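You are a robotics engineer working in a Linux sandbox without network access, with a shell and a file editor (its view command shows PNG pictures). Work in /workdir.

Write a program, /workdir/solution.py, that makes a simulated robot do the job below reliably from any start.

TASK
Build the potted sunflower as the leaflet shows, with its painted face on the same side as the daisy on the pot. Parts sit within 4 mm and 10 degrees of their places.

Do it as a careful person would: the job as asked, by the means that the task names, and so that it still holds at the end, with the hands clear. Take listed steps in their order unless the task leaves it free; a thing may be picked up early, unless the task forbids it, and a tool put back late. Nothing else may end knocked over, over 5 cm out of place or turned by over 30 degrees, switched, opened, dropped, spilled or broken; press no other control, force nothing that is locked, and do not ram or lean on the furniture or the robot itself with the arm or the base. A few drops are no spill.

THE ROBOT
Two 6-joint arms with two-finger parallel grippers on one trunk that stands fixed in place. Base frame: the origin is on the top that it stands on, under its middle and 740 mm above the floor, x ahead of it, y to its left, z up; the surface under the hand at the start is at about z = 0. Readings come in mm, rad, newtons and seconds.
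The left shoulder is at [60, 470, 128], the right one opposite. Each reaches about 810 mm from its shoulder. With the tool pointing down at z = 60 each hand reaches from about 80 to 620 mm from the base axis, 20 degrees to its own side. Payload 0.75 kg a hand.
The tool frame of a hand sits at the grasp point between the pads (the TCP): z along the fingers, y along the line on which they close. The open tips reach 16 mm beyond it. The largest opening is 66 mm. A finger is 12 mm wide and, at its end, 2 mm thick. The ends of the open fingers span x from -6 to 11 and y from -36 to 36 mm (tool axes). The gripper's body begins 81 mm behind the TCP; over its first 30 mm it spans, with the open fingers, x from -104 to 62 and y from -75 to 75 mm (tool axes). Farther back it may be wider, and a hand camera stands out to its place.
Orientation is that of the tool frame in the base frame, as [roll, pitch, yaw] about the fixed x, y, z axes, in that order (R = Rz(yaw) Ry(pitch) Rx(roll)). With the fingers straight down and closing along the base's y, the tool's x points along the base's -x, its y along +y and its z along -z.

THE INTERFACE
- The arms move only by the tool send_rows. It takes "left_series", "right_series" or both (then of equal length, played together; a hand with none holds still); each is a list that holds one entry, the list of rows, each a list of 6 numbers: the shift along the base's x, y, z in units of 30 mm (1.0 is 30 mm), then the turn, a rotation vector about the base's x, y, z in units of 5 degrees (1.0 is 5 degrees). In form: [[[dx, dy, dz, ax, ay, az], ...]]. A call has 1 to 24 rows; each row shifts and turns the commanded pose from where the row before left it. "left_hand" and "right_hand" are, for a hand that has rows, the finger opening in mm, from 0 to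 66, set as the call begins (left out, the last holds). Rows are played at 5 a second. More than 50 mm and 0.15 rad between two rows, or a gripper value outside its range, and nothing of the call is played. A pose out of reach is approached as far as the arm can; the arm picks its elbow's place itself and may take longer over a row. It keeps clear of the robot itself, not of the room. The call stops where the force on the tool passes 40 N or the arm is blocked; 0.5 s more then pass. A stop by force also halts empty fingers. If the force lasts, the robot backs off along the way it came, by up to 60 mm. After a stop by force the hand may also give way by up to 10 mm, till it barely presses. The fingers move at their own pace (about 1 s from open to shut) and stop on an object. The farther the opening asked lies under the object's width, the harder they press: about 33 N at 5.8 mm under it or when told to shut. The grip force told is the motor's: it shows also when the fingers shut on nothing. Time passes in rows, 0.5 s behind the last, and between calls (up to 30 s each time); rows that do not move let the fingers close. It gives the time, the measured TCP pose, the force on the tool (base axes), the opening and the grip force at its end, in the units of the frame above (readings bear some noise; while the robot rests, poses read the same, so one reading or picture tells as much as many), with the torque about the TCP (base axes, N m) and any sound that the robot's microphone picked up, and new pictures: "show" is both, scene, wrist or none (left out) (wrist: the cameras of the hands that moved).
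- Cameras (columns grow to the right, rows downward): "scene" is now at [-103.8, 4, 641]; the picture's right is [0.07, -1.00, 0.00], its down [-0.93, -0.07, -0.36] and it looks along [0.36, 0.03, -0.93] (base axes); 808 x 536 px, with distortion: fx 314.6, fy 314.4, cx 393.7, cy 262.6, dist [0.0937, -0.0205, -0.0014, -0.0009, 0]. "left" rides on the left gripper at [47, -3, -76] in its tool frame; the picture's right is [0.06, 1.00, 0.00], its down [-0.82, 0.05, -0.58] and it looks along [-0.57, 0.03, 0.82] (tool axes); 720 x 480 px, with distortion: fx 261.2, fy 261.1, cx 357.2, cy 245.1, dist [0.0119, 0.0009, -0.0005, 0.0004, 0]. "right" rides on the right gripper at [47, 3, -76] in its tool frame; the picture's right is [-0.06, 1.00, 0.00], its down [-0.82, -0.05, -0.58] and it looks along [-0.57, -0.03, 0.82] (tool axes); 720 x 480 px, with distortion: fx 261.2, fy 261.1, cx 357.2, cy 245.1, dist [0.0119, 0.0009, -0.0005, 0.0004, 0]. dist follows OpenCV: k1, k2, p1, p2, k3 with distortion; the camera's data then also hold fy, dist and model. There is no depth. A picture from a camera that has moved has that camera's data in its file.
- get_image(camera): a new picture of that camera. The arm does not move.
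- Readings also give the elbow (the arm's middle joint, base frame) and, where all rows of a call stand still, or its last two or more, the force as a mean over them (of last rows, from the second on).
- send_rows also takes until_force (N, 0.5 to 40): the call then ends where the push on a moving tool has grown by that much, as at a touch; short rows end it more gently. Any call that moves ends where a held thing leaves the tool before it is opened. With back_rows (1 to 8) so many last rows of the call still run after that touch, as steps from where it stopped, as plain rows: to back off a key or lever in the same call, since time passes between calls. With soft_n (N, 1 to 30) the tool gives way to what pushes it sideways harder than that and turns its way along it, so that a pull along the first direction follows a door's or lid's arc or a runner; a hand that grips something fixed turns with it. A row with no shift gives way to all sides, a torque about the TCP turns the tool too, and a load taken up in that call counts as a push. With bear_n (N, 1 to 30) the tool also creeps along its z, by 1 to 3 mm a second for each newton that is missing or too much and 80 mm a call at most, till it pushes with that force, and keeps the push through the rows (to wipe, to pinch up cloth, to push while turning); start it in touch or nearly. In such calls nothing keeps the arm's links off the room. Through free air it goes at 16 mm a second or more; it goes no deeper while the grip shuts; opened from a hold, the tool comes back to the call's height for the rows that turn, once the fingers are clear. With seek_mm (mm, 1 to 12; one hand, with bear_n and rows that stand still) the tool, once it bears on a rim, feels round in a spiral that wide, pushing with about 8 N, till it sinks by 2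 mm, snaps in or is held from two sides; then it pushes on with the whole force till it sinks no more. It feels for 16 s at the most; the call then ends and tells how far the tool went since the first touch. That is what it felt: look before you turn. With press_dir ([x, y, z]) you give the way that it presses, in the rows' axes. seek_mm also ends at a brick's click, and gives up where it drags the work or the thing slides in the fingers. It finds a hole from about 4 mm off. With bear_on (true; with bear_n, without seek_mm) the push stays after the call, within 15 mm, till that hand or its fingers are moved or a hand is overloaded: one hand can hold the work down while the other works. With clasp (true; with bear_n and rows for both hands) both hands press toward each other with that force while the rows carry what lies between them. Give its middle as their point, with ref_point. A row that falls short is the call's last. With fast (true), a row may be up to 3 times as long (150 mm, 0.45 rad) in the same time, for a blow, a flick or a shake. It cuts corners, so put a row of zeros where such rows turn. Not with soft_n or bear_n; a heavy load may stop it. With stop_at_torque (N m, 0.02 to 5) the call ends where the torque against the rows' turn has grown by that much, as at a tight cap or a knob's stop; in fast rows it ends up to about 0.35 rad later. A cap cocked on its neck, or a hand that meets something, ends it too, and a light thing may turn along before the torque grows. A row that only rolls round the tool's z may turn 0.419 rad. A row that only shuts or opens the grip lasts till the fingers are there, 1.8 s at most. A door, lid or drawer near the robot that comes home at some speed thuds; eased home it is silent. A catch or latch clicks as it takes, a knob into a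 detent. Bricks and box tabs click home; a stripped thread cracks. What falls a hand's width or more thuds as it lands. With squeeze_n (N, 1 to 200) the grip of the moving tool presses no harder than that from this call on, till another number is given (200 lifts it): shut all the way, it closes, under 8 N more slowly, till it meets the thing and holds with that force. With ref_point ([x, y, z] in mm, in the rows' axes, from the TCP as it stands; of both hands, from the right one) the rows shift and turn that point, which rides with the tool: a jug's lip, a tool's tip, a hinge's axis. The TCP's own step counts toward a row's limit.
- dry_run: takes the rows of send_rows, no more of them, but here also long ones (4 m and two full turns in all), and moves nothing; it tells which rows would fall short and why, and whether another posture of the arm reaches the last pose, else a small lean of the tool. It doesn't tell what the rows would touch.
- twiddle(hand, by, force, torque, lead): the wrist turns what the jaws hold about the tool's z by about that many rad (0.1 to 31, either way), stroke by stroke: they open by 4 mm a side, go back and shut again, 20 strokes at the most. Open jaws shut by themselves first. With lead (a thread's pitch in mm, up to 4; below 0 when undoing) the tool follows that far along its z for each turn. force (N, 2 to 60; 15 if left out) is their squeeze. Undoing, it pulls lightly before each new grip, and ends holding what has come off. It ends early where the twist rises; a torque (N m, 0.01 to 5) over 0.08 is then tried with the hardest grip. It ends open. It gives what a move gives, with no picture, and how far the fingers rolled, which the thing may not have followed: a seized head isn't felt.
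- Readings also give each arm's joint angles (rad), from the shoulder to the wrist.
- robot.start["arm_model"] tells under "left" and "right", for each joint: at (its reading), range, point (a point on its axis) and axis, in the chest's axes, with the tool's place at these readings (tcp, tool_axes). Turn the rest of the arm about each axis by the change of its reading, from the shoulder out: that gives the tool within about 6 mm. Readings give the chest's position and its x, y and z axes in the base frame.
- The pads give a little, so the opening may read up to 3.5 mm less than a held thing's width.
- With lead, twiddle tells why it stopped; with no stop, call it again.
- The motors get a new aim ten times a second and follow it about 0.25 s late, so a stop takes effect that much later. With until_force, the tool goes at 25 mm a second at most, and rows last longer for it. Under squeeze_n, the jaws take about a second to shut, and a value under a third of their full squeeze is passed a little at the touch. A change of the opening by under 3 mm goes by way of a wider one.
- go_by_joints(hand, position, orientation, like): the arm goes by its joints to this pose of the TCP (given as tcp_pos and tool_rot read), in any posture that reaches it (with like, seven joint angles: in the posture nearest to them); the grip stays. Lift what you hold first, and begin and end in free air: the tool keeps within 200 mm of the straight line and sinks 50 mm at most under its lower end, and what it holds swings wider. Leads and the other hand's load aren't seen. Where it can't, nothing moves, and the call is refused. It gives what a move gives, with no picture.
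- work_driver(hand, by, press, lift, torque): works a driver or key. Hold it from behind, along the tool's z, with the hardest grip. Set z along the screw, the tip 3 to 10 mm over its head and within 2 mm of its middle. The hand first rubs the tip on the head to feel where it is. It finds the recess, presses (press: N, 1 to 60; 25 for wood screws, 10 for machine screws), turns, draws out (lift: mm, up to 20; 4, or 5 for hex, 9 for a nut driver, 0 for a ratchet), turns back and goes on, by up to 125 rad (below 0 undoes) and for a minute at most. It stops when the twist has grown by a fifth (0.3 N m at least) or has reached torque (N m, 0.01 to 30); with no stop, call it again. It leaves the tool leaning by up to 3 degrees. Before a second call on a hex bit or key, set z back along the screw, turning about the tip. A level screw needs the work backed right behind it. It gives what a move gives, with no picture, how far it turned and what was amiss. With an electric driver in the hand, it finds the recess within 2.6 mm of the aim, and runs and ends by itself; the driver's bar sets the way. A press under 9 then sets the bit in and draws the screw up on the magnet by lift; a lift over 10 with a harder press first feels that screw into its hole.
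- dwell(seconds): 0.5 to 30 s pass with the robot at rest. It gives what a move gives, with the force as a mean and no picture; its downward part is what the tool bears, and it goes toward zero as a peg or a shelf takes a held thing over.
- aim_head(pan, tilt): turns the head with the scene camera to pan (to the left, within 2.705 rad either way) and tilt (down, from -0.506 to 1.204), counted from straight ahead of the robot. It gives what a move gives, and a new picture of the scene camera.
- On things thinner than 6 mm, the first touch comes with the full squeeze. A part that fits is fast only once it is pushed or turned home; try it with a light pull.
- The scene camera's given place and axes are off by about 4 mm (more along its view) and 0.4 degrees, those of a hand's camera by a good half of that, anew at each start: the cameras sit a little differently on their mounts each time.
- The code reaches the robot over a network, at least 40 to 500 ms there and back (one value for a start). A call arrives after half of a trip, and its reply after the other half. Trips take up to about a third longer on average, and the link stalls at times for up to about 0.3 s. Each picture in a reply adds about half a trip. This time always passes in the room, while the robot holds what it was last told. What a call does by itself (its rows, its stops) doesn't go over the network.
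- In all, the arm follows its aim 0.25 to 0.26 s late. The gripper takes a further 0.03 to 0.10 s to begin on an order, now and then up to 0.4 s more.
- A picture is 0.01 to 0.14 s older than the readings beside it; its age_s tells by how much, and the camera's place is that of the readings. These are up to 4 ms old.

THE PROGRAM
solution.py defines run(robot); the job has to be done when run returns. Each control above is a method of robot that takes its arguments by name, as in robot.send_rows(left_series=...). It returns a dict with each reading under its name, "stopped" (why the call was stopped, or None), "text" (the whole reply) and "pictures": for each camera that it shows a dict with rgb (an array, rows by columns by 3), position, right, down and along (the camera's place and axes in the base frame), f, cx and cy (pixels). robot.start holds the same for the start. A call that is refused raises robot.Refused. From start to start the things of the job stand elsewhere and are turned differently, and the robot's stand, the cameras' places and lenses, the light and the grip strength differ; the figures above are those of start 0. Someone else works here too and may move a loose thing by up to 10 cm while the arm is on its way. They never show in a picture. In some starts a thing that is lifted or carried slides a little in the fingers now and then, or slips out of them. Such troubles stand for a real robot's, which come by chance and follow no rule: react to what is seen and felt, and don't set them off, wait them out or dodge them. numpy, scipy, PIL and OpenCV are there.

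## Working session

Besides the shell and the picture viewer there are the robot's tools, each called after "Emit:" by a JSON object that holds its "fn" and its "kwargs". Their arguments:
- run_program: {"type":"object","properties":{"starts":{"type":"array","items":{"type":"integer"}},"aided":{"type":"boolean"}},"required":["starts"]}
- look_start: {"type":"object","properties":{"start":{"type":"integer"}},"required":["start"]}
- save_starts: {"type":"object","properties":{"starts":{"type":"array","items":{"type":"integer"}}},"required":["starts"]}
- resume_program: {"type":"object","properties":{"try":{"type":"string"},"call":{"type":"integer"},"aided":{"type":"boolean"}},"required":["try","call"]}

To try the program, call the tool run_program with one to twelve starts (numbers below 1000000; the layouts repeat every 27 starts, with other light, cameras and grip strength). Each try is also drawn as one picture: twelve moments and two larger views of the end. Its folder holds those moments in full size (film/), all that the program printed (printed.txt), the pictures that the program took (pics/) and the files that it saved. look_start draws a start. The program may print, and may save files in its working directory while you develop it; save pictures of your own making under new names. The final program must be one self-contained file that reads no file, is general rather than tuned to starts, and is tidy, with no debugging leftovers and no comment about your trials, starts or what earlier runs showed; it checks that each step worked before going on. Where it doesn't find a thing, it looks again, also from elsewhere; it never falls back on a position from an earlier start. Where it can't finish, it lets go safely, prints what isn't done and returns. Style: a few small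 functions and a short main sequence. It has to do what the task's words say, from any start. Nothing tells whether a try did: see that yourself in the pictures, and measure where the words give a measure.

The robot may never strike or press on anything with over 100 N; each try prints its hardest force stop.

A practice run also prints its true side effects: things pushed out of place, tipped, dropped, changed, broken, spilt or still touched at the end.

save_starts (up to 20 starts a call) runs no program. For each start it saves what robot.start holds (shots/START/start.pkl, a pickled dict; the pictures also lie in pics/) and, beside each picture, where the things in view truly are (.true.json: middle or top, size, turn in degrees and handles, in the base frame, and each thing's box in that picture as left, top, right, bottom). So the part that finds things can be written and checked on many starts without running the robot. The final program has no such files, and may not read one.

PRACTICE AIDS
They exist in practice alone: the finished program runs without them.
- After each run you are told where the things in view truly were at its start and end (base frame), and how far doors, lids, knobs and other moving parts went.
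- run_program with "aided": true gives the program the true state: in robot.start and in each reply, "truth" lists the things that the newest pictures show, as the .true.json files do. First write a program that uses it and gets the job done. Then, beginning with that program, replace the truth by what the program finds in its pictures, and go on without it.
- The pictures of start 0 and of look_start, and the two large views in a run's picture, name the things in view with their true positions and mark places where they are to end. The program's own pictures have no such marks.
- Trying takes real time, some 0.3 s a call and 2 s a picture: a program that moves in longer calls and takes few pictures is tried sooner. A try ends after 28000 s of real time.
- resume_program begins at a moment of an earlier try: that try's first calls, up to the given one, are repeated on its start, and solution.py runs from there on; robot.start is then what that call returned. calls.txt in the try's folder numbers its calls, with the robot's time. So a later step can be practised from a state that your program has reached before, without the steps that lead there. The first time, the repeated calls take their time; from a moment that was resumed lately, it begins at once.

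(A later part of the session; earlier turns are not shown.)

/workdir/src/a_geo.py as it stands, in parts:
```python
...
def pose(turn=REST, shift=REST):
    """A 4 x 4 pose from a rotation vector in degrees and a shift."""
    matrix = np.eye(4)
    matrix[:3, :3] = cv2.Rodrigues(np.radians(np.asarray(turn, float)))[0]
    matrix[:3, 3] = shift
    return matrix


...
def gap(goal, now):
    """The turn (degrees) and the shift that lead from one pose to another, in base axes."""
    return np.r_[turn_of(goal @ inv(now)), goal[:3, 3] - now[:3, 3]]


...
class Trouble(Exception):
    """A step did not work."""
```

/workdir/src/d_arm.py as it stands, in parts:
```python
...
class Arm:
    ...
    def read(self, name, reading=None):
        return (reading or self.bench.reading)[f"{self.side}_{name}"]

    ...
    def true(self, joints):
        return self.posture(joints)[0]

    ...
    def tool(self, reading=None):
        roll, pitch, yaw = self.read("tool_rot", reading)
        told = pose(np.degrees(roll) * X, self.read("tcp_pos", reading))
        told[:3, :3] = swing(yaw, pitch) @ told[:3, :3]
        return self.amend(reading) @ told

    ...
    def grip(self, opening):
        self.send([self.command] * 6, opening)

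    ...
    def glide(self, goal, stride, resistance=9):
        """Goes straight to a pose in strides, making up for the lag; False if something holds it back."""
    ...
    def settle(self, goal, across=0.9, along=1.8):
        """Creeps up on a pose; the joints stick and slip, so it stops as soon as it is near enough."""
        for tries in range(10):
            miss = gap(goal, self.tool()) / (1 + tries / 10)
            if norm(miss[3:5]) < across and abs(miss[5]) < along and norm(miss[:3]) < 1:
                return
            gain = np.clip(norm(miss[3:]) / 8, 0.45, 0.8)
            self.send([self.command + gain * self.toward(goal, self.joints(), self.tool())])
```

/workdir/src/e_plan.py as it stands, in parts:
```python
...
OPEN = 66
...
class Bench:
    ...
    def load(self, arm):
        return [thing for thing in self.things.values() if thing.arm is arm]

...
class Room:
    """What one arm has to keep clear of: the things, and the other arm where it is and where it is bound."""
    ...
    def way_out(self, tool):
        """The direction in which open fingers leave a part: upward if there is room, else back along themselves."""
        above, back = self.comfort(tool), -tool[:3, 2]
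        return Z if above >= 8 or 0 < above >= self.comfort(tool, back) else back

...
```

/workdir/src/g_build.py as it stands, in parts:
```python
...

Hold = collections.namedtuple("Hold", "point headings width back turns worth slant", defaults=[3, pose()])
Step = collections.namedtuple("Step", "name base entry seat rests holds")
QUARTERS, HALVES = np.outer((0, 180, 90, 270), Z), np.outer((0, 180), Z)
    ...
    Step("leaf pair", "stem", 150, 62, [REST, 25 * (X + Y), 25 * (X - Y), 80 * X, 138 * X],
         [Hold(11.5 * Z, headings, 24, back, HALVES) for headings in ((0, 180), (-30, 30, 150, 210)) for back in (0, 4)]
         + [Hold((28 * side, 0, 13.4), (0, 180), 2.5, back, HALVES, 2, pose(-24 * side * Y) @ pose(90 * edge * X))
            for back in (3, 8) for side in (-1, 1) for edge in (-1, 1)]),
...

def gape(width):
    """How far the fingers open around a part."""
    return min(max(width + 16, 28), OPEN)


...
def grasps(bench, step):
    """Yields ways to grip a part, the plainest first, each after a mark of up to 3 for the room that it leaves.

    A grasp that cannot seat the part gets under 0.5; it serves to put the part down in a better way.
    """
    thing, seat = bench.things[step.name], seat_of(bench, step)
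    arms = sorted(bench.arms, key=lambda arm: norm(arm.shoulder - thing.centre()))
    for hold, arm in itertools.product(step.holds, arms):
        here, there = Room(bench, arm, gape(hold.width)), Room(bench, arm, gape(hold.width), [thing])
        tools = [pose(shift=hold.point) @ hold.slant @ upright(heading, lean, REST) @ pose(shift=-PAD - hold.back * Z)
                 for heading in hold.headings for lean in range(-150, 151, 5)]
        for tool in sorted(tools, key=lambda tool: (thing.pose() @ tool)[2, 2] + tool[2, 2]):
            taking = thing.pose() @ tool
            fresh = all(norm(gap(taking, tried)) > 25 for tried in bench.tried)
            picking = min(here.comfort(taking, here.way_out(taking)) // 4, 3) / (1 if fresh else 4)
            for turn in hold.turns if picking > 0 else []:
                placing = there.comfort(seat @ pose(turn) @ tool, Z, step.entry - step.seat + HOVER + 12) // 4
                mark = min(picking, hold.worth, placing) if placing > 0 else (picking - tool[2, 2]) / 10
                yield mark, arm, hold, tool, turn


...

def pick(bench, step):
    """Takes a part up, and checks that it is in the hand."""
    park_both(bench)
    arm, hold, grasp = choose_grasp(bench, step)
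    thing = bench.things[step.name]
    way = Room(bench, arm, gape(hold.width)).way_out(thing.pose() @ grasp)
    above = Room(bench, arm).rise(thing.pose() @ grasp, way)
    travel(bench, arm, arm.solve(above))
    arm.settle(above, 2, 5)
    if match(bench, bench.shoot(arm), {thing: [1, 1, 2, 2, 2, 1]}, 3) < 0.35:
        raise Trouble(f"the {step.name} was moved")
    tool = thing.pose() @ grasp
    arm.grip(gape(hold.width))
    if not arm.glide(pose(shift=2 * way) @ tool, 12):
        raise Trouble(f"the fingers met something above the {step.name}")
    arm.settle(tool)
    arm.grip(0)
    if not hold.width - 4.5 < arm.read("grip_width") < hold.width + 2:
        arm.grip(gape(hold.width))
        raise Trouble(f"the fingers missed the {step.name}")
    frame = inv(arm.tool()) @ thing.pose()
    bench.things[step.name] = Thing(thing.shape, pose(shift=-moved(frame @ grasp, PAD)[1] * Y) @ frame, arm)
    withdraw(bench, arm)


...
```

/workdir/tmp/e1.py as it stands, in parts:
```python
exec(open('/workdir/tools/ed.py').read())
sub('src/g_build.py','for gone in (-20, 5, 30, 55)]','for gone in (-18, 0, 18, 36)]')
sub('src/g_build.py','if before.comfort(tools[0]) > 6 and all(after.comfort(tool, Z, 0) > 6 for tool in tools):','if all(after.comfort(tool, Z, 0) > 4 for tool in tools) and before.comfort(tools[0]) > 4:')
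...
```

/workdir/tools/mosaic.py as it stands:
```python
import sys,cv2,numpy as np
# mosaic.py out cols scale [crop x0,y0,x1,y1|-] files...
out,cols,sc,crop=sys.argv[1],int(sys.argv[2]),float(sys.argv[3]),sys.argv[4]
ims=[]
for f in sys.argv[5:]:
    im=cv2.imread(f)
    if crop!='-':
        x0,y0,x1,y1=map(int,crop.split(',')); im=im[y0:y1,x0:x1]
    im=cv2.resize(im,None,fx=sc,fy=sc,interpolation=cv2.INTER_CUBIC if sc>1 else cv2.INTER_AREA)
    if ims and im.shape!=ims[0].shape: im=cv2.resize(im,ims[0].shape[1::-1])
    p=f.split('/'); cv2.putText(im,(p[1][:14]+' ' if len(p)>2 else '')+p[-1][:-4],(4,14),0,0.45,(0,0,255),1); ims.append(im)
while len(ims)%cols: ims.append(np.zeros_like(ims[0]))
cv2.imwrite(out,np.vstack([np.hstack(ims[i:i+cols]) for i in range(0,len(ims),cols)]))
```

```bash
cd /workdir && cat src/c_see.py
```

```text
# ---------------------------------------------------------------- seeing

TINT_UNIT = 64


class Guess:
    """Six unknown numbers, expected to lie within their spread of zero."""

    def __init__(self, spread):
        self.spread, self.value = np.array(spread, float), np.zeros(6)

    def pose(self):
        return pose(self.value[:3], self.value[3:])


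def loose(degrees, millimetres):
    return Guess([degrees] * 3 + [millimetres] * 3)


class Thing:
    """A shape with a pose in the base frame or, while an arm holds it, in that arm's tool frame."""

    def __init__(self, shape, frame, arm=None):
        self.shape, self.frame, self.arm, self.guess, self.cloud = shape, frame, arm, loose(0.01, 0.01), None
        self.middle, self.tries = shape[0][2].mean(0), 0

    def local(self):
        """The pose with the guess, which turns a held thing about the pads and any other about its middle."""
        if self.arm:
            return pose(shift=PAD) @ self.guess.pose() @ pose(shift=-PAD) @ self.frame
        return self.frame @ pose(shift=self.middle) @ self.guess.pose() @ pose(shift=-self.middle)

    def pose(self, reading=None):
        return self.arm.tool(reading) @ self.local() if self.arm else self.local()

    def centre(self):
        return moved(self.pose(), self.middle)

    def doubt(self, guess):
        """Takes the pose found so far as the start of a new guess."""
        self.frame, self.guess = self.local(), guess
        return guess

    def points(self):
        if self.cloud is None:
            self.cloud = skin(self.shape, 7 if np.ptp(self.shape[-1][2]) > 300 else 4)
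        return self.cloud


def cast_of(picture):
    """A camera's colour cast, from a picture that is mostly grey."""
    rgb = picture["rgb"].astype(np.float32)
    plain = rgb[(rgb.min(2) > 30) & (rgb.max(2) < 245)]
    return np.median(plain / plain[:, 1:2], axis=0)


def tints_of(rgb):
    """How strongly each pixel has each tint; kept as bytes, since many pictures are in use at once."""
    smooth = cv2.GaussianBlur(np.float32(rgb), (0, 0), 0.8)
    red, green, blue = cv2.split(smooth)
    tints = {
        "green": np.clip(((green - np.maximum(red, blue)) / (green + 25) - 0.05) / 0.15, 0, 1),
        "clay": np.clip(((red - green) / (red + 25) - 0.13) / 0.12, 0, 1),
        "yellow": np.clip(((2 * green - red - blue) / (green + 25) - 0.12) / 0.15, 0, 1) * (red > green),
        "dark": np.log(350 / ((red + green + blue) / 3 + 15)) / 0.8,
        "any": np.log(smooth / 15 + 1) / 0.8,
    }
    return {name: cv2.convertScaleAbs(tint, alpha=TINT_UNIT) for name, tint in tints.items()}


class Shot:
    """One picture with the readings that go with it."""

    def __init__(self, picture, reading, arms, arm=None, cast=1):
        self.lens, self.reading, self.arm = picture, reading, arm
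        self.told = framed([picture["right"], picture["down"], picture["along"]], picture["position"])
        self.slack = loose(0.1, 0.4)
        self.hands = [Thing(fingers(each.read("grip_width", reading)) + HAND * (each is not arm), pose(), each)
                      for each in arms]
        self.rgb, self.tints = picture["rgb"], tints_of(picture["rgb"] / cast)

    def tint(self, name, pixels):
        return sample(self.tints[name], pixels) / TINT_UNIT

    def camera(self):
        if not self.arm:
            return self.told @ self.slack.pose()
        return self.arm.amend(self.reading) @ self.told @ self.arm.mount.pose() @ self.slack.pose()

    def relative(self, thing):
        """A thing's pose in the camera's frame; what rides on the same hand is spared the slack."""
        seen = inv(self.camera()) @ thing.pose(self.reading)
        return self.slack.pose() @ seen if self.arm and thing.arm is self.arm else seen

    def project(self, points):
        """Pixels of points in the camera's frame."""
        flat = points[..., :2] / np.maximum(points[..., 2:], 2)
        x, y = flat[..., :1], flat[..., 1:]
        k1, k2, p1, p2, _ = self.lens["dist"]
        r2 = np.minimum(x * x + y * y, 3)
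        bent = flat * (1 + k1 * r2 + k2 * r2 * r2 + 2 * (p2 * x + p1 * y) * (r2 < 3)) + r2 * [p2, p1]
        return bent * [self.lens["f"], self.lens["fy"]] + [self.lens["cx"], self.lens["cy"]]

    def pixels(self, points):
        return self.project(moved(inv(self.camera()), points))

    def ground(self, pixels, height):
        """Where the rays through these pixels cross a level plane."""
        lens = np.array([[self.lens["f"], 0, self.lens["cx"]], [0, self.lens["fy"], self.lens["cy"]], [0, 0, 1]])
        flat = cv2.undistortPoints(np.array(pixels, float).reshape(-1, 1, 2), lens, np.array(self.lens["dist"], float))
        camera = self.camera()
        rays = np.c_[flat[:, 0], np.ones(len(flat))] @ camera[:3, :3].T
        return camera[:3, 3] + rays * (height - camera[2, 3]) / np.minimum(rays[:, 2:], -1e-3)


def sample(image, pixels, how=cv2.INTER_LINEAR):
    return np.float32(cv2.remap(image, np.float32(pixels), None, how, borderMode=cv2.BORDER_REPLICATE))


def contrast(inside, outside):
    """How much a tint falls off, or how much a full colour changes."""
    return inside - outside if inside.ndim == 2 else norm(inside - outside, axis=2)


def rim(corners):
    """Those corners of a solid (camera's frame) that make its outline, in their order."""
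    corners = corners[corners[:, 2] > 3]
    if len(corners) < 3:
        return corners[:0]
    return corners[cv2.convexHull(np.float32(300 * corners[:, :2] / corners[:, 2:]), returnPoints=False)[:, 0]]


def layers(shot, things):
    """A picture of which layer is uppermost at each pixel."""
    image = np.zeros(shot.rgb.shape[:2], np.uint8)
    seen = {thing: shot.relative(thing) for thing in [*things, *shot.hands]}
    solids = [(layer, moved(seen[thing], corners)) for thing in seen for layer, _, corners in thing.shape]
    for layer, corners in sorted(solids, key=first):
        ring = rim(corners)
        if layer and len(ring):
            cv2.fillConvexPoly(image, np.int32(shot.project(ring) * 8), layer, shift=3)
    image[:2] = image[-2:] = image[:, :2] = image[:, -2:] = 255
    return image


def outline(shot, thing, mask, spacing=2.5):
    """Yields for each solid its tint and the points, pixels and outward normals of its visible outline."""
    seen, camera = shot.relative(thing), shot.camera()
    in_stand = not thing.arm and (thing.shape is STEM or thing.shape is DISC)
    hidden_below = thing.centre()[2] - 38 if in_stand else -np.inf
    for layer, tint, corners in thing.shape:
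        ring = rim(moved(seen, corners))
        if not tint or len(ring) < 3:
            continue
        ring = np.vstack([ring, ring[:1]])
        steps = np.diff(shot.project(ring), axis=0)
        lengths = norm(steps, axis=1) + 1e-9
        ends = np.cumsum(lengths)
        along = np.arange(spacing / 2, ends[-1], max(spacing, ends[-1] / 250))
        if len(along) < 3:
            continue
        side = np.searchsorted(ends, along)
        back = ((ends[side] - along) / lengths[side])[:, None]
        points = back * ring[side] + (1 - back) * ring[side + 1]
        pixels, normals = shot.project(points), steps[side, ::-1] * [1, -1] / lengths[side, None]
        near = sample(mask, pixels[:, None] + normals[:, None] * [[-1], [1.8], [3]], cv2.INTER_NEAREST)
        free = (near[:, 0] <= layer) & (near[:, 1:] < layer).all(1) & (moved(camera, points)[:, 2] > hidden_below)
        if free.any():
            yield tint, points[free], pixels[free], normals[free]


def find_edges(shot, tint, pixels, normals, reach):
    """How far along each normal the tint ends, and whether such an edge is there at all."""
    if tint == "any" and reach > 3:      # from afar the petals' edge would pass for the disc's dark rim
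        tint = "dark"
    steps = np.arange(-reach - 1.5, reach + 2)
    profile = shot.tint(tint, pixels[:, None] + normals[:, None] * steps[:, None])
    drops = contrast(profile[:, :-3], profile[:, 3:])
    places = steps[:-3] + 1.5
    best = np.argmax(np.minimum(drops, 1.2) * np.exp(-0.5 * (places / reach) ** 2), axis=1)
    offsets, fine = places[best], np.arange(-2, 2.1, 0.5)
    for _ in range(2):
        colours = sample(shot.rgb, pixels[:, None] + normals[:, None] * (offsets[:, None] + fine)[..., None])
        change = ((colours[:, 2:] - colours[:, :-2]) ** 2).sum(2) ** 2 + 1e-6
        offsets = offsets + change @ fine[1:-1] / change.sum(1)
    return offsets, drops[np.arange(len(best)), best] > 0.3


def measure(shot, thing, mask, reach):
    """The outline's misfit in pixels, its slope by a small motion in the camera's frame, and what was found."""
    found = [(points, normals, *find_edges(shot, tint, pixels, normals, reach))
             for tint, points, pixels, normals in outline(shot, thing, mask)]
    if not found:
        return np.zeros(0), np.zeros((0, 6)), np.zeros(0, bool)
    points, normals, offsets, there = map(np.concatenate, zip(*found))
    slope = np.c_[normals, -(normals * points[:, :2]).sum(1) / points[:, 2]] * shot.lens["f"] / points[:, 2:]
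    return offsets, np.c_[np.cross(points, slope), slope], there


def leverage(shot, thing, guesses):
    """How the thing moves in the camera's frame with each unknown number."""
    before, result = inv(shot.relative(thing)), np.zeros((6, 6 * len(guesses)))
    used = [shot.slack, thing.guess] + [g for arm in (shot.arm, thing.arm) if arm for g in (arm.offsets, arm.mount)]
    for index, guess in enumerate(guesses):
        for axis in range(6 * (guess in used)):
            guess.value[axis] += 1e-4
            step = shot.relative(thing) @ before
            guess.value[axis] -= 1e-4
            result[:, 6 * index + axis] = np.r_[step[2, 1], step[0, 2], step[1, 0], step[:3, 3]] / 1e-4
    return result


def fit(sights, guesses, others=(), reaches=(6, 4, 3, 2, 2)):
    """Adjusts the guesses till each (shot, thing) pair's outline lies on the edges in the picture.

    Returns for each pair how many outline points are in view and how many of them lie on an edge.
    """
    shots = list(dict.fromkeys(shot for shot, _ in sights))
    things = list(dict.fromkeys([thing for _, thing in sights] + list(others)))
    guesses = list(guesses) + [shot.slack for shot in shots]
    spread = np.concatenate([guess.spread for guess in guesses] + [np.full(len(sights), 0.3)])
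    for reach in reaches:
        masks = {shot: layers(shot, things) for shot in shots}
        rows, misfits, counts = [], [], []
        for (shot, thing), swell in zip(sights, np.eye(len(sights))):
            offsets, slopes, there = measure(shot, thing, masks[shot], reach)
            rows.append(np.c_[slopes[there] @ leverage(shot, thing, guesses), np.tile(swell, (there.sum(), 1))])
            misfits.append(offsets[there])
            counts.append((len(offsets), np.sum(there & (abs(offsets) < 1.2))))
        rows, misfits = np.vstack(rows), np.concatenate(misfits)
        values = np.concatenate([guess.value for guess in guesses] + [np.zeros(len(sights))])
        step = np.zeros(len(values))
        for scale in np.geomspace(reach, max(0.5, reach / 8), 5):
            weighted = rows.T / (1 + ((misfits - rows @ step) / scale) ** 2) ** 2 / max(0.6, scale / 2) ** 2
            step = np.linalg.solve(weighted @ rows + np.diag(spread ** -2.0), weighted @ misfits - values / spread ** 2)
        for guess, change in zip(guesses, step[:6 * len(guesses)].reshape(-1, 6)):
            guess.value += change
    return np.array(counts)


def slide(shot, thing, mask, reach, stride=2.0):
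    """Slides the outline over the picture; returns the best match (0 to 1) and its shift in pixels."""
    grid = np.arange(-(reach // stride), reach // stride + 1) * stride
    shifts = np.stack(np.meshgrid(grid, grid), -1).reshape(-1, 2)
    score, count = np.zeros(len(shifts)), 0
    for tint, _, pixels, normals in outline(shot, thing, mask, spacing=1.5 * stride):
        inside, outside = (shot.tint(tint, (pixels + off * stride * normals)[:, None] + shifts) for off in (-0.8, 1.1))
        score += np.clip(contrast(inside, outside), -0.3, 1).sum(0)
        count += len(pixels)
    best = np.argmax(score - 1e-3 * norm(shifts, axis=1))
    return score[best] / max(count, 10), shifts[best]


def aim(shot, thing, reach, stride=2.0):
    """Turns the camera's slack so that the thing's outline comes to lie where it matches best."""
    score, shift = slide(shot, thing, layers(shot, [thing]), reach, stride)
    centre = moved(shot.relative(thing), thing.middle)
    before = centre / centre[2]
    after = before + np.r_[shift / shot.lens["f"], 0]
    shot.slack.value[:3] += np.degrees(np.cross(after / norm(after), before / norm(before)))
    return score


def candidates(shot, shape, tint, rests, known):
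    """The poses of a shape that explain the patches of its tint, with their scores, the best first."""
    taken = cv2.dilate(layers(shot, [thing for thing in known if thing.shape is not LEAFLET]), np.ones((3, 3))) > 0
    patches = np.uint8((shot.tints[tint] > TINT_UNIT / 2) & ~taken)
    patches = cv2.morphologyEx(patches, cv2.MORPH_CLOSE, np.ones((5, 5)))
    _, _, boxes, middles = cv2.connectedComponentsWithStats(patches)
    found = []
    for rest, yaws in rests:
        if any(score > 0.8 for score, _ in found):
            break
        thing = Thing(shape, rest)
        level = thing.centre()[2]
        for (_, _, width, height, area), middle in zip(boxes[1:], middles[1:]):
            spot = shot.ground(middle, level)[0]
            scale = shot.lens["f"] / norm(spot - shot.camera()[:3, 3])
            if area < 150 * scale ** 2 or not on_bench(spot, known):
                continue
            stride, tried = max(2, 3 * scale), []
            for yaw in yaws:
                thing.frame = pose(yaw * Z) @ rest
                thing.frame[:3, 3] += spot - thing.centre()
                score, shift = slide(shot, thing, layers(shot, [thing]), max(width, height) / 3 + 2 * stride, stride)
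                tried.append((score, pose(shift=shot.ground(middle + shift, level)[0] - spot) @ thing.frame))
            found.append(max(tried, key=first))
    return sorted(found, key=first, reverse=True)


def on_bench(spot, known):
    """Whether a spot lies between the arms and not behind the leaflet."""
    at_leaflet = [moved(inv(thing.pose()), spot) for thing in known if thing.shape is LEAFLET]
    hidden = any(abs(x) < 215 and y > -92 for x, y, _ in at_leaflet)
    return -100 < spot[0] < 600 and abs(spot[1]) < 520 and not hidden
```

```bash
cd /workdir && ls shots | tr '\n' ' '; ls shots/14 shots/14/pics; python - <<'E'
import json,glob
print(json.dumps(json.load(open(glob.glob('shots/14/pics/*scene.true.json')[0])),indent=0)[:3000].replace('\n',' '))
E
```

```text
0 1 10 1000 1001 1002 1003 1004 1005 1006 1007 1008 1009 1010 1011 1012 1013 1014 1015 1016 1017 1018 1019 1020 1021 1022 1023 1024 1025 1026 1027 1028 1029 1030 1031 1032 1033 1034 1035 1036 1037 1038 1039 11 12 13 14 15 16 17 18 19 2 20 21 22 23 24 25 26 3 4 5 6 7 8 9 shots/14:
pics
start.pkl

shots/14/pics:
000_left.json
000_left.png
000_left.true.json
000_right.json
000_right.png
000_right.true.json
000_scene.json
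000_scene.png
000_scene.true.json
{ "time_s": 0.0, "things": [ { "name": "daisy pot", "centre": [ 163.0, 46.0, 36.0 ], "size": [ 107.0, 107.0, 72.0 ], "yaw": -115.0, "tilt": 0, "foot_top_z": [ 0.0, 72.0 ], "box": [ 375, 223, 430, 280 ] }, { "name": "square stem", "centre": [ 205.0, -105.0, 86.0 ], "size": [ 22.0, 22.0, 150.0 ], "yaw": -93.0, "tilt": 0, "foot_top_z": [ 11.0, 161.0 ], "box": [ 476, 218, 501, 254 ] }, { "name": "leaf pair", "centre": [ 104.0, -278.0, 16.0 ], "size": [ 134.0, 29.0, 31.0 ], "yaw": 165.0, "tilt": 0, "foot_top_z": [ 0.0, 31.0 ], "box": [ 549, 289, 579, 352 ] }, { "name": "disc clip", "centre": [ 178.0, -175.0, 30.0 ], "size": [ 40.0, 26.0, 41.0 ], "yaw": 58.0, "tilt": 0, "foot_top_z": [ 9.0, 50.0 ], "box": [ 502, 259, 526, 281 ] }, { "name": "sunflower disc", "centre": [ 190.0, 258.0, 70.0 ], "size": [ 120.0, 120.0, 1.0 ], "yaw": -69.0, "tilt": 93, "foot_top_z": [ 10.0, 130.0 ], "box": [ 268, 199, 332, 228 ] }, { "name": "sunflower leaflet", "centre": [ 390.0, 18.0, 133.0 ], "size": [ 420.0, 193.0, 265.0 ], "yaw": -94.0, "tilt": 0, "foot_top_z": [ 0.0, 265.0 ], "box": [ 332, 20, 582, 234 ] }, { "name": "flower parts board", "centre": [ 153.0, -158.0, 20.0 ], "size": [ 200.0, 190.0, 39.0 ], "yaw": -93.0, "tilt": 0, "foot_top_z": [ 0.0, 39.0 ], "box": [ 441, 234, 555, 345 ] }, { "name": "sunflower disc holder", "centre": [ 192.0, 259.0, 16.0 ], "size": [ 130.0, 70.0, 32.0 ], "yaw": -69.0, "tilt": 0, "foot_top_z": [ 0.0, 32.0 ], "box": [ 274, 206, 341, 249 ] } ] }
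```

```bash
cd /workdir && cmp solution.py tmp/final_v20.py && cat > solution.py <<'E'
def run(robot):
    s = robot.start
    print(s["stopped"])
    for k in ("t", "right_tcp_pos", "right_tool_rot", "right_force", "right_moment", "right_grip_width"):
        print(k, s[k])
    robot.get_image(camera="right")
    robot.get_image(camera="scene")
E
```

```text
(no output)
```

Emit:
{"fn": "resume_program", "kwargs": {"try": "038_start81014", "call": 190}}

```text
start 81014: the program ran to its end; ended at 427 s after 2 calls; force stops 0; side effects: pf board is still touched; picture: runs/039_start81014/film.png
truly, at the start (base frame, mm): daisy pot middle [163.0, 46.0, 36.0], turned -115.0 degrees; square stem middle [205.0, -105.0, 86.0], turned -93.0 degrees; leaf pair middle [104.0, -278.0, 16.0], turned 165.0 degrees; disc clip middle [178.0, -175.0, 30.0], turned 58.0 degrees; sunflower disc middle [190.0, 258.0, 70.0], turned -69.0 degrees; sunflower leaflet middle [390.0, 18.0, 133.0], turned -94.0 degrees; flower parts board middle [153.0, -158.0, 20.0], turned -93.0 degrees; sunflower disc holder middle [192.0, 259.0, 16.0], turned -69.0 degrees
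truly, at the end (base frame, mm): daisy pot middle [163.0, 46.0, 36.0], turned -115.0 degrees; square stem middle [163.0, 46.0, 112.0], turned -25.0 degrees; leaf pair middle [104.0, -278.0, 16.0], turned 165.0 degrees; disc clip middle [176.0, -177.0, 30.0], turned 57.0 degrees; sunflower disc middle [190.0, 258.0, 70.0], turned -69.0 degrees; flower parts board middle [151.0, -160.0, 20.0], turned -93.0 degrees; sunflower disc holder middle [192.0, 259.0, 16.0], turned -69.0 degrees; sunflower leaflet middle [390.0, 18.0, 133.0], turned -94.0 degrees
None
t 425.9
right_tcp_pos [101.3, -276.9, 28.3]
right_tool_rot [-3.114, 0.192, 0.279]
right_force [-2.0, -11.1, 34.2]
right_moment [0.42, 0.04, 0.02]
right_grip_width 38.4
```

```bash
cd /workdir && ls runs/039_start81014/pics; R=runs/039_start81014; python tools/mosaic.py tmp/m.png 2 1 - $(ls $R/pics/*right.png | tail -1) $(ls $R/pics/*scene.png | tail -1)
```

```text
229_right.json
229_right.png
230_scene.json
230_scene.png
```

View /workdir/tmp/m.png

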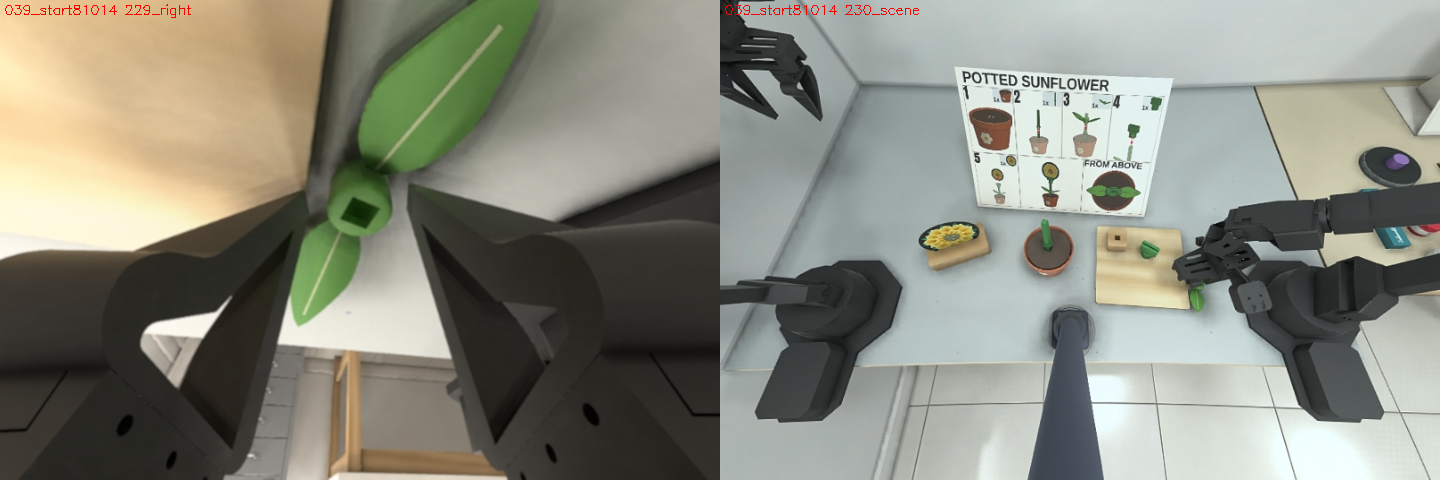

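Emit:
{"fn": "resume_program", "kwargs": {"try": "038_start81014", "call": 188}}

```text
start 81014: the program ran to its end; ended at 425 s after 2 calls; force stops 0; side effects: pf board is still touched; picture: runs/040_start81014/film.png
truly, at the start (base frame, mm): daisy pot middle [163.0, 46.0, 36.0], turned -115.0 degrees; square stem middle [205.0, -105.0, 86.0], turned -93.0 degrees; leaf pair middle [104.0, -278.0, 16.0], turned 165.0 degrees; disc clip middle [178.0, -175.0, 30.0], turned 58.0 degrees; sunflower disc middle [190.0, 258.0, 70.0], turned -69.0 degrees; sunflower leaflet middle [390.0, 18.0, 133.0], turned -94.0 degrees; flower parts board middle [153.0, -158.0, 20.0], turned -93.0 degrees; sunflower disc holder middle [192.0, 259.0, 16.0], turned -69.0 degrees
truly, at the end (base frame, mm): daisy pot middle [163.0, 46.0, 36.0], turned -115.0 degrees; square stem middle [163.0, 46.0, 112.0], turned -25.0 degrees; leaf pair middle [104.0, -278.0, 16.0], turned 165.0 degrees; disc clip middle [176.0, -178.0, 30.0], turned 57.0 degrees; sunflower disc middle [190.0, 258.0, 70.0], turned -69.0 degrees; flower parts board middle [151.0, -160.0, 20.0], turned -93.0 degrees; sunflower disc holder middle [192.0, 259.0, 16.0], turned -69.0 degrees; sunflower leaflet middle [390.0, 18.0, 133.0], turned -94.0 degrees
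None
t 423.5
right_tcp_pos [101.3, -277.6, 28.5]
right_tool_rot [-3.115, 0.192, 0.278]
right_force [-0.1, -7.0, 22.6]
right_moment [0.27, 0.0, 0.01]
right_grip_width 38.9
```

```bash
cd /workdir && cp tmp/final_v20.py solution.py && cp -r src tmp/src_v20 && cat tools/shape.py | head -40; echo ------; cat tools/fake.py | head -80; echo -----; cat tools/fake2.py | head -60; echo -----; cat tools/fake3.py | head -60; ls runs/*/log.pkl | wc -l; ls runs/*/log.pkl | tail -30; nproc; free -g
```

```text
"""dev helpers: overlay + shape parameter fitting"""
import pickle,sys,os
os.environ.setdefault('OMP_NUM_THREADS','1')
src=''.join(open('/workdir/src/'+f).read() for f in sorted(os.listdir('/workdir/src')) if f.endswith('.py'))
exec(compile(src,'src','exec'))
np.set_printoptions(precision=2,suppress=True,linewidth=200)
def overlay(shot,things,others=(),box=None,sc=3,size=420,label=''):
    mask=layers(shot,list(things)+list(others)); pts=[]
    for t in things:
        for tint,p,px,n in outline(shot,t,mask):
            o,th=find_edges(shot,tint,px,n,2); pts+=list(zip(px,th&(abs(o)<1.2)))
    if box is None:
        a=np.array([p for p,_ in pts]) if pts else np.array([[0,0],[720,480]]); c=(a.min(0)+a.max(0))/2; r=(a.max(0)-a.min(0)).max()/2+12; box=(c[0]-r,c[1]-r,2*r)
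    sc=size/box[2]; M=np.array([[sc,0,-box[0]*sc],[0,sc,-box[1]*sc]])
    im=cv2.warpAffine(np.ascontiguousarray(shot.lens['rgb'][...,::-1]),M,(size,size),flags=cv2.INTER_CUBIC)
    for p,ok in pts: cv2.circle(im,tuple(np.int32((M[:,:2]@p+M[:,2])*8)),9,(255,0,0) if ok else (0,0,255),-1,cv2.LINE_AA,3)
    cv2.putText(im,label,(3,14),0,.45,(255,0,255),1)
    return im
def mosaic(ims,cols,name='/workdir/tmp/m.png'):
    ims=list(ims)
    while len(ims)%cols: ims.append(ims[0]*0)
    cv2.imwrite(name,np.vstack([np.hstack(ims[i:i+cols]) for i in range(0,len(ims),cols)]))
def shapefit(sights,guesses,makers,p0,others=(),iters=6,sig=3.0,reach=3,swell=0.002):
    """makers: {thing: f(p)->shape}. Joint Gauss-Newton on poses + shape parameters."""
    p=np.array(p0,float); shots=list(dict.fromkeys(s for s,_ in sights)); things=list(dict.fromkeys([t for _,t in sights]+list(others)))
    guesses=list(guesses)+[s.slack for s in shots]; spread=np.concatenate([g.spread for g in guesses]+[np.broadcast_to(sig,len(p)),[swell]])
    for it in range(iters):
        for t,f in makers.items(): t.shape=f(p)
        rows=[];mis=[]; masks={s:layers(s,things) for s in shots}
        for s,t in sights:
            lev=leverage(s,t,guesses); seen=s.relative(t); full=t.shape
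            var=[makers[t](p+0.05*e) for e in np.eye(len(p))] if t in makers else None
            for k in range(len(full)):
                t.shape=[full[k]]
                for tint,pt,px,n in outline(s,t,masks[s]):
                    o,th=find_edges(s,tint,px,n,reach); sl=np.c_[n,-(n*pt[:,:2]).sum(1)/pt[:,2]]*s.lens['f']/pt[:,2:]
                    def sup(c):
                        r=s.project(rim(moved(seen,c))); e=np.roll(r,-1,0)-r; ok=norm(e,axis=1)>1e-6; nn=(e[:,::-1]*[1,-1])[ok]/norm(e[ok],axis=1)[:,None]
                        return -((px[:,None]-r[ok])*nn).sum(2).max(1)
                    D=np.array([(sup(v[k][2])-sup(full[k][2]))/0.05 for v in var]).T if var else np.zeros((len(o),len(p)))
------
"""kinematic stand-in: checks planning on all layouts without vision"""
exec(open('/workdir/tools/shape.py').read())
import time,traceback
NAMES={'pot':'daisy pot','stem':'square stem','leaf pair':'leaf pair','clip':'disc clip','disc':'sunflower disc','leaflet':'sunflower leaflet'}
real_candidates=candidates
def world(n):
    st,sh,T=start(n); W={}
    for k,v in NAMES.items():
        if v not in T or (k in('clip','leaf pair') and T[v]['tilt']>10): f=real_candidates(sh,*KINDS[k],[])[0][1]
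        else:
            t=T[v]; z=t['centre'][2] if k=='disc' else t['foot_top_z'][0]; f=pose(t['yaw']*Z,t['centre'][:2]+[z])
            if k=='disc': f=f@pose(-3*X)
        W[k]=f
    return st,W
class FakeRobot:
    class Refused(Exception): pass
    def __init__(r,st):
        r.start=r.now=dict(st); r.now['text']=''; r.now['stopped']=None; r.b=FakeBench(st); r.cmd={a.side:a.chain(a.joints())[0] for a in r.b.arms}; r.q={a.side:a.joints() for a in r.b.arms}
        r.t=0; r.calls=0; r.pics=0; r.worst=(99,''); r.bench=None
    def aim_head(r,**k): r.t+=1.2; r.calls+=1; r.pics+=1; return r.now
    def send_rows(r,show=None,**k):
        r.calls+=1; r.now=dict(r.now); n=0
        for a in r.b.arms:
            rows=k.get(a.side+'_series')
            if not rows: continue
            r.pics+=bool(show); n=len(rows[0]); assert n<=24
            if a.side+'_hand' in k:
                w=k[a.side+'_hand']; r.now[a.side+'_grip_width']=w if w else r.hold.width-0.5
            for row in rows[0]:
                row=np.array(row)*[30,30,30,5,5,5]; assert norm(row[:3])<50 and norm(row[3:])<8.59,row
                c=pose(row[3:])@r.cmd[a.side]; c[:3,3]=r.cmd[a.side][:3,3]+row[:3]; r.cmd[a.side]=c; q=r.q[a.side]
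                for _ in range(8): q=q+a.toward(c,q,a.chain(q)[0])
                assert norm(gap(c,a.chain(q)[0]))<1 and abs(q-r.q[a.side]).max()<.5,('jump',q,r.q[a.side])
                r.q[a.side]=q
            T=a.chain(q)[0]; r.now[a.side+'_joint angles']=np.insert(q,2,0); r.now[a.side+'_tcp_pos']=T[:3,3]; r.now[a.side+'_tool_rot']=Rotation.from_matrix(T[:3,:3]).as_euler('xyz')
            r.now[a.side+'_force']=np.zeros(3)
            for s in STEPS:
                th=r.bench.things.get(s.name)
                if th and th.arm and th.arm.side==a.side:
                    m=(inv(seat_of(r.bench,s))@T@th.local())[:3,3]
                    if norm(m[:2])<5 and m[2]<0.5 or moved(T@th.local(),th.points())[:,2].min()<0 and r.setting: r.now[a.side+'_force']=20*Z
        r.t+=n*.2+.8; return r.now
class FakeShot:
    def __init__(s,bench,arm):
        s.arm=arm; s.cam=arm.tool()@pose(shift=CAMERA) if arm else pose(shift=(-104,4,641)); s.slack=loose(1,1); s.hands=[None,None]; s.tints={'dark':np.zeros((9,9),np.float32)}
    def tint(s,n,p): return np.zeros(p.shape[:2])
    def camera(s): return s.cam
    def pixels(s,p): return p[...,:2]*0
def shoot(b,*arms):
    b.call("send_rows", **{arm.side + "_series": [[[0] * 6]] for arm in arms}, show="wrist"); return [FakeShot(b,a) for a in arms]
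def overview(b): b.call('aim_head'); return FakeShot(b,None)
Bench.shoot=shoot; Bench.overview=overview
_init=Bench.__init__
def init(b,r): _init(b,r); r.bench=b
Bench.__init__=init
fit=lambda sights,*a,**k: np.array([[100,100]]*len(sights)); aim=lambda *a:1; _sl,_la=slide,layers; slide=lambda s,*a:(1,np.zeros(2)) if isinstance(s,FakeShot) else _sl(s,*a); layers=lambda s,*a:0 if isinstance(s,FakeShot) else _la(s,*a); daisy_turn=lambda *a:0; shows_face=lambda *a:True
def find_wall(b): b.walls[1]=598 if R.n in (2,7,17,21,4,20,16) else 640
def candidates(shot,shape,*a): return [(1,R.W[k]) for k,v in KINDS.items() if v[0] is shape]
LOG=[]
_cg=choose_grasp
def choose_grasp(b,s):
    t=time.process_time(); arm,hold,g=_cg(b,s); R.hold=hold; th=b.things[s.name]
    LOG.append(f"{s.name} {arm.side[0]}{[h is hold for h in s.holds].index(True)} {tilt_of(g@pose(180*X)):.0f} {(rm:=Room(b,arm,gape(hold.width))).comfort(th.pose()@g,rm.way_out(th.pose()@g)):.0f}{'' if rm.way_out(th.pose()@g) is Z else 'b'}/{Room(b,arm,gape(hold.width),[th]).comfort(seat_of(b,s)@g,Z,s.entry-s.seat+32):.0f}")
    return arm,hold,g
_lg=let_go
def let_go(b,name): _lg(b,name); R.W[name]=b.things[name].pose()
_sd=set_down
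def set_down(b,s): R.setting=True; _sd(b,s); R.setting=False; f=R.W[s.name]; f=f if s.name!='leaf pair' or tilt_of(f)>43 else pose(yaw_of(f)*Z,f[:3,3]); R.W[s.name]=f; f[2,3]-=moved(f,b.things[s.name].points())[:,2].min(); b.things[s.name]=Thing(KINDS[s.name][0],f); LOG.append(f'SETDOWN{f[:2,3].round()} t{tilt_of(f):.0f}')
def print_(*a): LOG.append('<'+' '.join(map(str,a))+'>')
def trial(n,change=None):
    global R,print
    st,W=world(n); R=FakeRobot(st); R.W=W; R.n=n; R.setting=False; LOG.clear(); t=time.process_time()
    if change: change(W)
    print=print_
    try: run(R)
    except Exception as e: LOG.append(traceback.format_exc()[-900:])
    del print
    print(f'{n:2} t{R.t:.0f} c{R.calls} p{R.pics} cpu{time.process_time()-t:.0f} |',' | '.join(LOG),flush=True)
if __name__=='__main__':
    for n in map(int,sys.argv[1:]): trial(n)
-----
"""planning with a displaced pot and a part that lies anyhow"""
__name__='x'
exec(open('/workdir/tools/fake.py').read())
def clear(W,k,f):
    sh=KINDS[k][0]; p=moved(f,skin(sh,8)); o=[Thing(KINDS[j][0],W[j]) for j in W if j!=k]+[Thing(MAST+SHOULDERS,pose())]
    o+=[Thing(BOARD,pose(shift=W['stem'][:3,3]*[1,1,0])),Thing(HOLDER,pose(yaw_of(W['disc'])*Z,W['disc'][:3,3]*[1,1,0]))]
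    return cKDTree(np.vstack([moved(t.pose(),t.points()) for t in o])).query(p)[0].min()>8
mode=sys.argv[1]
for seed in map(int,sys.argv[2:]):
    rng=np.random.default_rng(seed)
    def change(W):
        if 'p' in mode:
            for _ in range(200):
                a=rng.uniform(0,6.3); f=pose(shift=rng.uniform(50,100)*np.array([np.cos(a),np.sin(a),0]))@W['pot']@pose(rng.uniform(0,360)*Z)
                if clear(W,'pot',f): W['pot']=f; break
            LOG.append(f"pot{W['pot'][:2,3].round()} {yaw_of(W['pot']):.0f}")
        for k in ('clip','leaf pair','stem'):
            if k[0] in mode:
                rests=KINDS[k][2]; rest=rests[rng.integers(2 if k=='leaf pair' else 1,len(rests))][0]
                for _ in range(200):
                    f=pose(rng.uniform(0,360)*Z,np.r_[W[k][:2,3]+rng.normal(0,55,2),0])@lifted(rest,-4)
                    if clear(W,k,f): W[k]=f; break
                LOG.append(f"{k}{W[k][:2,3].round()} t{tilt_of(W[k]):.0f}")
    trial(seed%27,change)
-----
"""only the grasp choice for a part that lies anyhow"""
__name__='x'
exec(open('/workdir/tools/fake2.py').read().split('mode=sys.argv')[0])
k=sys.argv[1]; idx=[int(c) for c in sys.argv[2]]
for seed in map(int,sys.argv[3:]):
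    rng=np.random.default_rng(seed); st,W=world(seed%27); R=FakeRobot(st); R.W=W; R.n=seed%27; b=Bench(R)
    rest=KINDS[k][2][idx[rng.integers(len(idx))]][0]
    for _ in range(200):
        f=pose(rng.uniform(0,360)*Z,np.r_[W[k][:2,3]+rng.normal(0,55,2),0])@lifted(rest,-4)
        if clear(W,k,f): break
    for n in W: record(b,n,Thing(KINDS[n][0],W[n]))
    b.things[k]=Thing(KINDS[k][0],f); step=next(s for s in STEPS if s.name==k)
    b.built=[s.name for s in STEPS[:[s.name for s in STEPS].index(k)]]; restack(b); park_both(b)
    t=time.process_time(); c=best_of(grasps(b,step),3)
    print(seed,k,f[:2,3].round(),f't{tilt_of(f):.0f}',c and (round(c[0],2),c[1].side,[h is c[2] for h in step.holds].index(True),f'pick {tilt_of(f@c[3]@pose(180*X)):.0f} place {tilt_of(c[3]@pose(180*X)):.0f}'),f'{time.process_time()-t:.0f}s',flush=True)
12
runs/004_start2/log.pkl
runs/007_start13/log.pkl
runs/008_start13/log.pkl
runs/009_start13/log.pkl
runs/010_start13/log.pkl
runs/020_start39/log.pkl
runs/020_start42/log.pkl
runs/020_start43/log.pkl
runs/020_start45/log.pkl
runs/020_start52/log.pkl
runs/030_start63/log.pkl
runs/031_start69/log.pkl
2
               total        used        free      shared  buff/cache   available
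Mem:               3           0           3           0           0           3
Swap:              0           0           0
```

```bash
cd /workdir && cat > tmp/forces.py <<'E'
import pickle,glob,numpy as np,json
np.set_printoptions(precision=1,suppress=True,linewidth=200)
for f in sorted(glob.glob('runs/*/log.pkl'))[5:]:
    R=pickle.load(open(f,'rb'))
    for side in ('left','right'):
        F=np.array([r[side+'_force'] for r in R if side+'_force' in r]); P=np.array([r[side+'_tcp_pos'] for r in R if side+'_force' in r])
        n=np.linalg.norm(F,axis=1)
        print(f,side,len(F),'|F| pct50/90/99/max',np.percentile(n,[50,90,99,100]),'Fz',np.percentile(F[:,2],[0,1,10,50,90,99,100]))
    del R
for n in range(27):
    T={t['name']:t for t in json.load(open(f'shots/{n}/pics/000_scene.true.json'))['things']}
    b=T.get('flower parts board')
    if not b: print(n,'no board');continue
    out=[]
    for k in ('leaf pair','disc clip','square stem'):
        if k in T:
            t=T[k]; a=np.radians(b['yaw']); d=np.subtract(t['centre'],b['centre'])[:2]; l=np.array([[np.cos(a),np.sin(a)],[-np.sin(a),np.cos(a)]])@d
            out.append(f"{k} out {np.max(abs(l)-[100,95]):.0f} z{t['foot_top_z'][0]:.0f} t{t['tilt']}")
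    print(n,b['yaw'],' | '.join(out))
E
python tmp/forces.py
```

```text
runs/020_start39/log.pkl left 72 |F| pct50/90/99/max [2.  6.2 9.8 9.8] Fz [-4.4 -3.8 -2.3  0.1  2.2  3.1  3.3]
runs/020_start39/log.pkl right 72 |F| pct50/90/99/max [1.4 6.6 9.2 9.3] Fz [-3.1 -2.7 -1.2  0.3  1.9  2.7  3.1]
runs/020_start42/log.pkl left 67 |F| pct50/90/99/max [ 3.6  8.6 11.1 11.1] Fz [-4.3 -4.  -2.1  0.4  2.2  4.1  4.2]
runs/020_start42/log.pkl right 67 |F| pct50/90/99/max [1.7 5.9 7.3 7.6] Fz [-2.6 -2.5 -1.7  0.2  1.4  2.8  2.9]
runs/020_start43/log.pkl left 65 |F| pct50/90/99/max [2.6 5.9 7.8 8.8] Fz [-4.3 -3.  -1.2  0.4  2.3  2.8  3.2]
runs/020_start43/log.pkl right 65 |F| pct50/90/99/max [1.8 5.6 7.3 7.3] Fz [-2.7 -2.6 -1.8  0.1  1.4  2.4  3. ]
runs/020_start45/log.pkl left 69 |F| pct50/90/99/max [2.  7.6 9.8 9.9] Fz [-3.8 -3.7 -2.4  0.   2.1  3.   3.1]
runs/020_start45/log.pkl right 69 |F| pct50/90/99/max [ 1.6  8.1 10.4 10.6] Fz [-3.3 -3.3 -2.8  0.2  2.2  3.1  3.1]
runs/020_start52/log.pkl left 67 |F| pct50/90/99/max [ 2.2  5.6 10.2 10.2] Fz [-3.5 -3.4 -2.6  0.2  1.8  2.9  3. ]
runs/020_start52/log.pkl right 67 |F| pct50/90/99/max [2.  6.  7.1 7.6] Fz [-2.9 -2.8 -1.3  0.2  1.7  2.7  2.9]
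runs/030_start63/log.pkl left 2 |F| pct50/90/99/max [0.8 1.1 1.1 1.1] Fz [-0.2 -0.2 -0.2 -0.1  0.1  0.1  0.1]
runs/030_start63/log.pkl right 2 |F| pct50/90/99/max [2.2 2.3 2.3 2.3] Fz [-1.8 -1.8 -1.8 -1.6 -1.4 -1.3 -1.3]
runs/031_start69/log.pkl left 2 |F| pct50/90/99/max [1.1 1.4 1.5 1.5] Fz [-0.1 -0.1  0.   0.5  1.1  1.2  1.2]
runs/031_start69/log.pkl right 2 |F| pct50/90/99/max [5.7 5.9 5.9 5.9] Fz [-3.2 -3.2 -3.2 -3.2 -3.1 -3.1 -3.1]
0 -90.0 leaf pair out 54 z0 t0 | disc clip out 50 z0 t0 | square stem out -45 z11 t0
1 -80.0 leaf pair out -17 z9 t0 | disc clip out -3 z9 t0 | square stem out -45 z11 t0
2 -92.0 leaf pair out -4 z9 t0 | disc clip out -5 z9 t0 | square stem out -44 z11 t0
3 -91.0 leaf pair out 51 z0 t0 | disc clip out 33 z0 t0 | square stem out -45 z11 t0
4 -82.0 leaf pair out -50 z9 t0 | disc clip out 35 z0 t0 | square stem out -44 z11 t0
5 -90.0 leaf pair out -4 z9 t0 | disc clip out 38 z0 t0 | square stem out -44 z11 t0
6 -90.0 leaf pair out -6 z9 t0 | disc clip out 53 z0 t0 | square stem out -45 z11 t0
7 -90.0 leaf pair out -78 z9 t0 | disc clip out -1 z9 t0 | square stem out -45 z11 t0
8 -90.0 leaf pair out -53 z9 t0 | disc clip out 13 z0 t0 | square stem out -45 z11 t0
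9 -86.0 leaf pair out -17 z9 t0 | disc clip out -18 z9 t0 | square stem out -45 z11 t0
10 -90.0 leaf pair out -9 z9 t0 | disc clip out 45 z0 t0 | square stem out -45 z11 t0
11 -92.0 leaf pair out -34 z9 t0 | disc clip out -3 z9 t0 | square stem out -44 z11 t0
12 -90.0 leaf pair out 41 z0 t0 | disc clip out -21 z9 t0 | square stem out -45 z11 t0
13 -89.0 leaf pair out -11 z9 t0 | disc clip out 93 z0 t0 | square stem out -44 z11 t0
14 -93.0 leaf pair out 22 z0 t0 | disc clip out -69 z9 t0 | square stem out -44 z11 t0
15 -93.0 leaf pair out 37 z0 t0 | disc clip out -47 z9 t0 | square stem out -45 z11 t0
16 -89.0 leaf pair out 41 z0 t0 | disc clip out -71 z9 t0 | square stem out -44 z11 t0
17 no board
18 -90.0 leaf pair out 16 z-22 t24 | disc clip out -38 z9 t0 | square stem out -45 z11 t0
19 -94.0 leaf pair out -46 z9 t0 | disc clip out -33 z9 t0 | square stem out -44 z11 t0
20 -90.0 leaf pair out -33 z9 t0 | disc clip out 25 z0 t0 | square stem out -45 z11 t0
21 -90.0 leaf pair out -27 z9 t0 | disc clip out 54 z0 t0 | square stem out -45 z11 t0
22 -80.0 leaf pair out -2 z9 t0 | disc clip out 61 z0 t0 | square stem out -45 z11 t0
23 -90.0 leaf pair out 29 z0 t0 | disc clip out 57 z0 t0 | square stem out -45 z11 t0
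24 -89.0 leaf pair out -26 z9 t0 | disc clip out -24 z9 t0 | square stem out -45 z11 t0
25 -93.0 leaf pair out -7 z9 t0 | disc clip out 33 z-7 t71 | square stem out -45 z11 t0
26 -90.0 leaf pair out 28 z0 t0 | disc clip out 21 z0 t0 | square stem out -45 z11 t0
```

```bash
cd /workdir && python - <<'E'
def sub(f,a,b):
    s=open(f).read(); assert s.count(a)==1,(f,a,s.count(a)); open(f,'w').write(s.replace(a,b))
g='src/g_build.py'; d='src/d_arm.py'
sub(g,'''"point headings width back turns worth slant", defaults=[3, pose()])''','''"point headings width back turns worth slant play", defaults=[3, pose(), 16])''')
sub(g,'''         [Hold(11.5 * Z, headings, 24, back, HALVES) for headings in ((0, 180), (-30, 30, 150, 210)) for back in (0, 4)]
''','''         [Hold(11.5 * Z, headings, 24, back, HALVES, play=play) for headings in ((0, 180), (-30, 30, 150, 210))
          for back, play in ((0, 16), (4, 16), (6, 8))]
''')
sub(g,'''def gape(width):
    """How far the fingers open around a part."""
    return min(max(width + 16, 28), OPEN)''','''def gape(width, play=16):
    """How far the fingers open around a part."""
    return min(max(width + play, 28), OPEN)''')
sub(g,'''here, there = Room(bench, arm, gape(hold.width)), Room''','''here, there = Room(bench, arm, gape(hold.width, hold.play)), Room''')
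sub(g,'''def pick(bench, step):
''','''def close_in(arm, tool, way):
    """Brings the open fingers to a grasp, the last stretch slowly; False if they meet something on the way."""
    for short, stride, near in ((16, 12, (1.5, 4)), (0, 5, ())):
        if not arm.glide(pose(shift=(short + 2) * way) @ tool, stride):
            return False
        arm.settle(pose(shift=short * way) @ tool, *near)
    return True


def pick(bench, step):
''')
sub(g,'''    thing = bench.things[step.name]
    way = Room(bench, arm, gape(hold.width)).way_out(thing.pose() @ grasp)''','''    thing, opening = bench.things[step.name], gape(hold.width, hold.play)
    way = Room(bench, arm, opening).way_out(thing.pose() @ grasp)''')
sub(g,'''    tool = thing.pose() @ grasp
    arm.grip(gape(hold.width))
    if not arm.glide(pose(shift=2 * way) @ tool, 12):
        raise Trouble(f"the fingers met something above the {step.name}")
    arm.settle(tool)
    arm.grip(0)
    if not hold.width - 4.5 < arm.read("grip_width") < hold.width + 2:
        arm.grip(gape(hold.width))
''','''    arm.grip(opening)
    if not close_in(arm, thing.pose() @ grasp, way):
        raise Trouble(f"the fingers met something above the {step.name}")
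    arm.grip(0)
    if not hold.width - 4.5 < arm.read("grip_width") < hold.width + 2:
        arm.grip(opening)
''')
sub(d,'''        """Creeps up on a pose; the joints stick and slip, so it stops as soon as it is near enough."""
        for tries in range(10):
            miss = gap(goal, self.tool()) / (1 + tries / 10)
            if norm(miss[3:5]) < across and abs(miss[5]) < along and norm(miss[:3]) < 1:
                return
''','''        """Creeps up on a pose; the joints stick and slip, so it stops once it is near enough or bears on something."""
        for tries in range(10):
            miss = gap(goal, self.tool()) / (1 + tries / 10)
            bearing = miss[5] < 0 and self.read("force")[2] > 14
            if bearing or norm(miss[3:5]) < across and abs(miss[5]) < along and norm(miss[:3]) < 1:
                return
''')
E
(timeout 560 python tools/fake.py 14 26 15 > tmp/f1.txt 2>&1 &) ; timeout 560 python tools/fake.py 23 18 12; sleep 5; cat tmp/f1.txt
```

```text
23 t665 c371 p78 cpu13 | stem r0 0 14/14 | leaf pair r1 25 15/13 | clip r0 10 11/16 | disc l0 30 15/13 | <the sunflower is built>
18 t666 c375 p78 cpu15 | stem r0 5 16/16 | leaf pair r1 25 13/13 | clip r0 10 11/15 | disc l0 5 15/14 | <the sunflower is built>
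12 t674 c377 p78 cpu13 | stem r0 5 16/15 | leaf pair r1 25 16/13 | clip r0 25 10/15 | disc l0 0 15/13 | <the sunflower is built>
14 t669 c376 p78 cpu22 | stem r0 5 16/16 | leaf pair r2 10 8/10 | clip r0 10 11/12 | disc l0 5 15/16 | <the sunflower is built>
26 t672 c374 p78 cpu12 | stem r0 10 16/15 | leaf pair r1 25 14/13 | clip r0 15 11/11 | disc l0 0 15/12 | <the sunflower is built>
```

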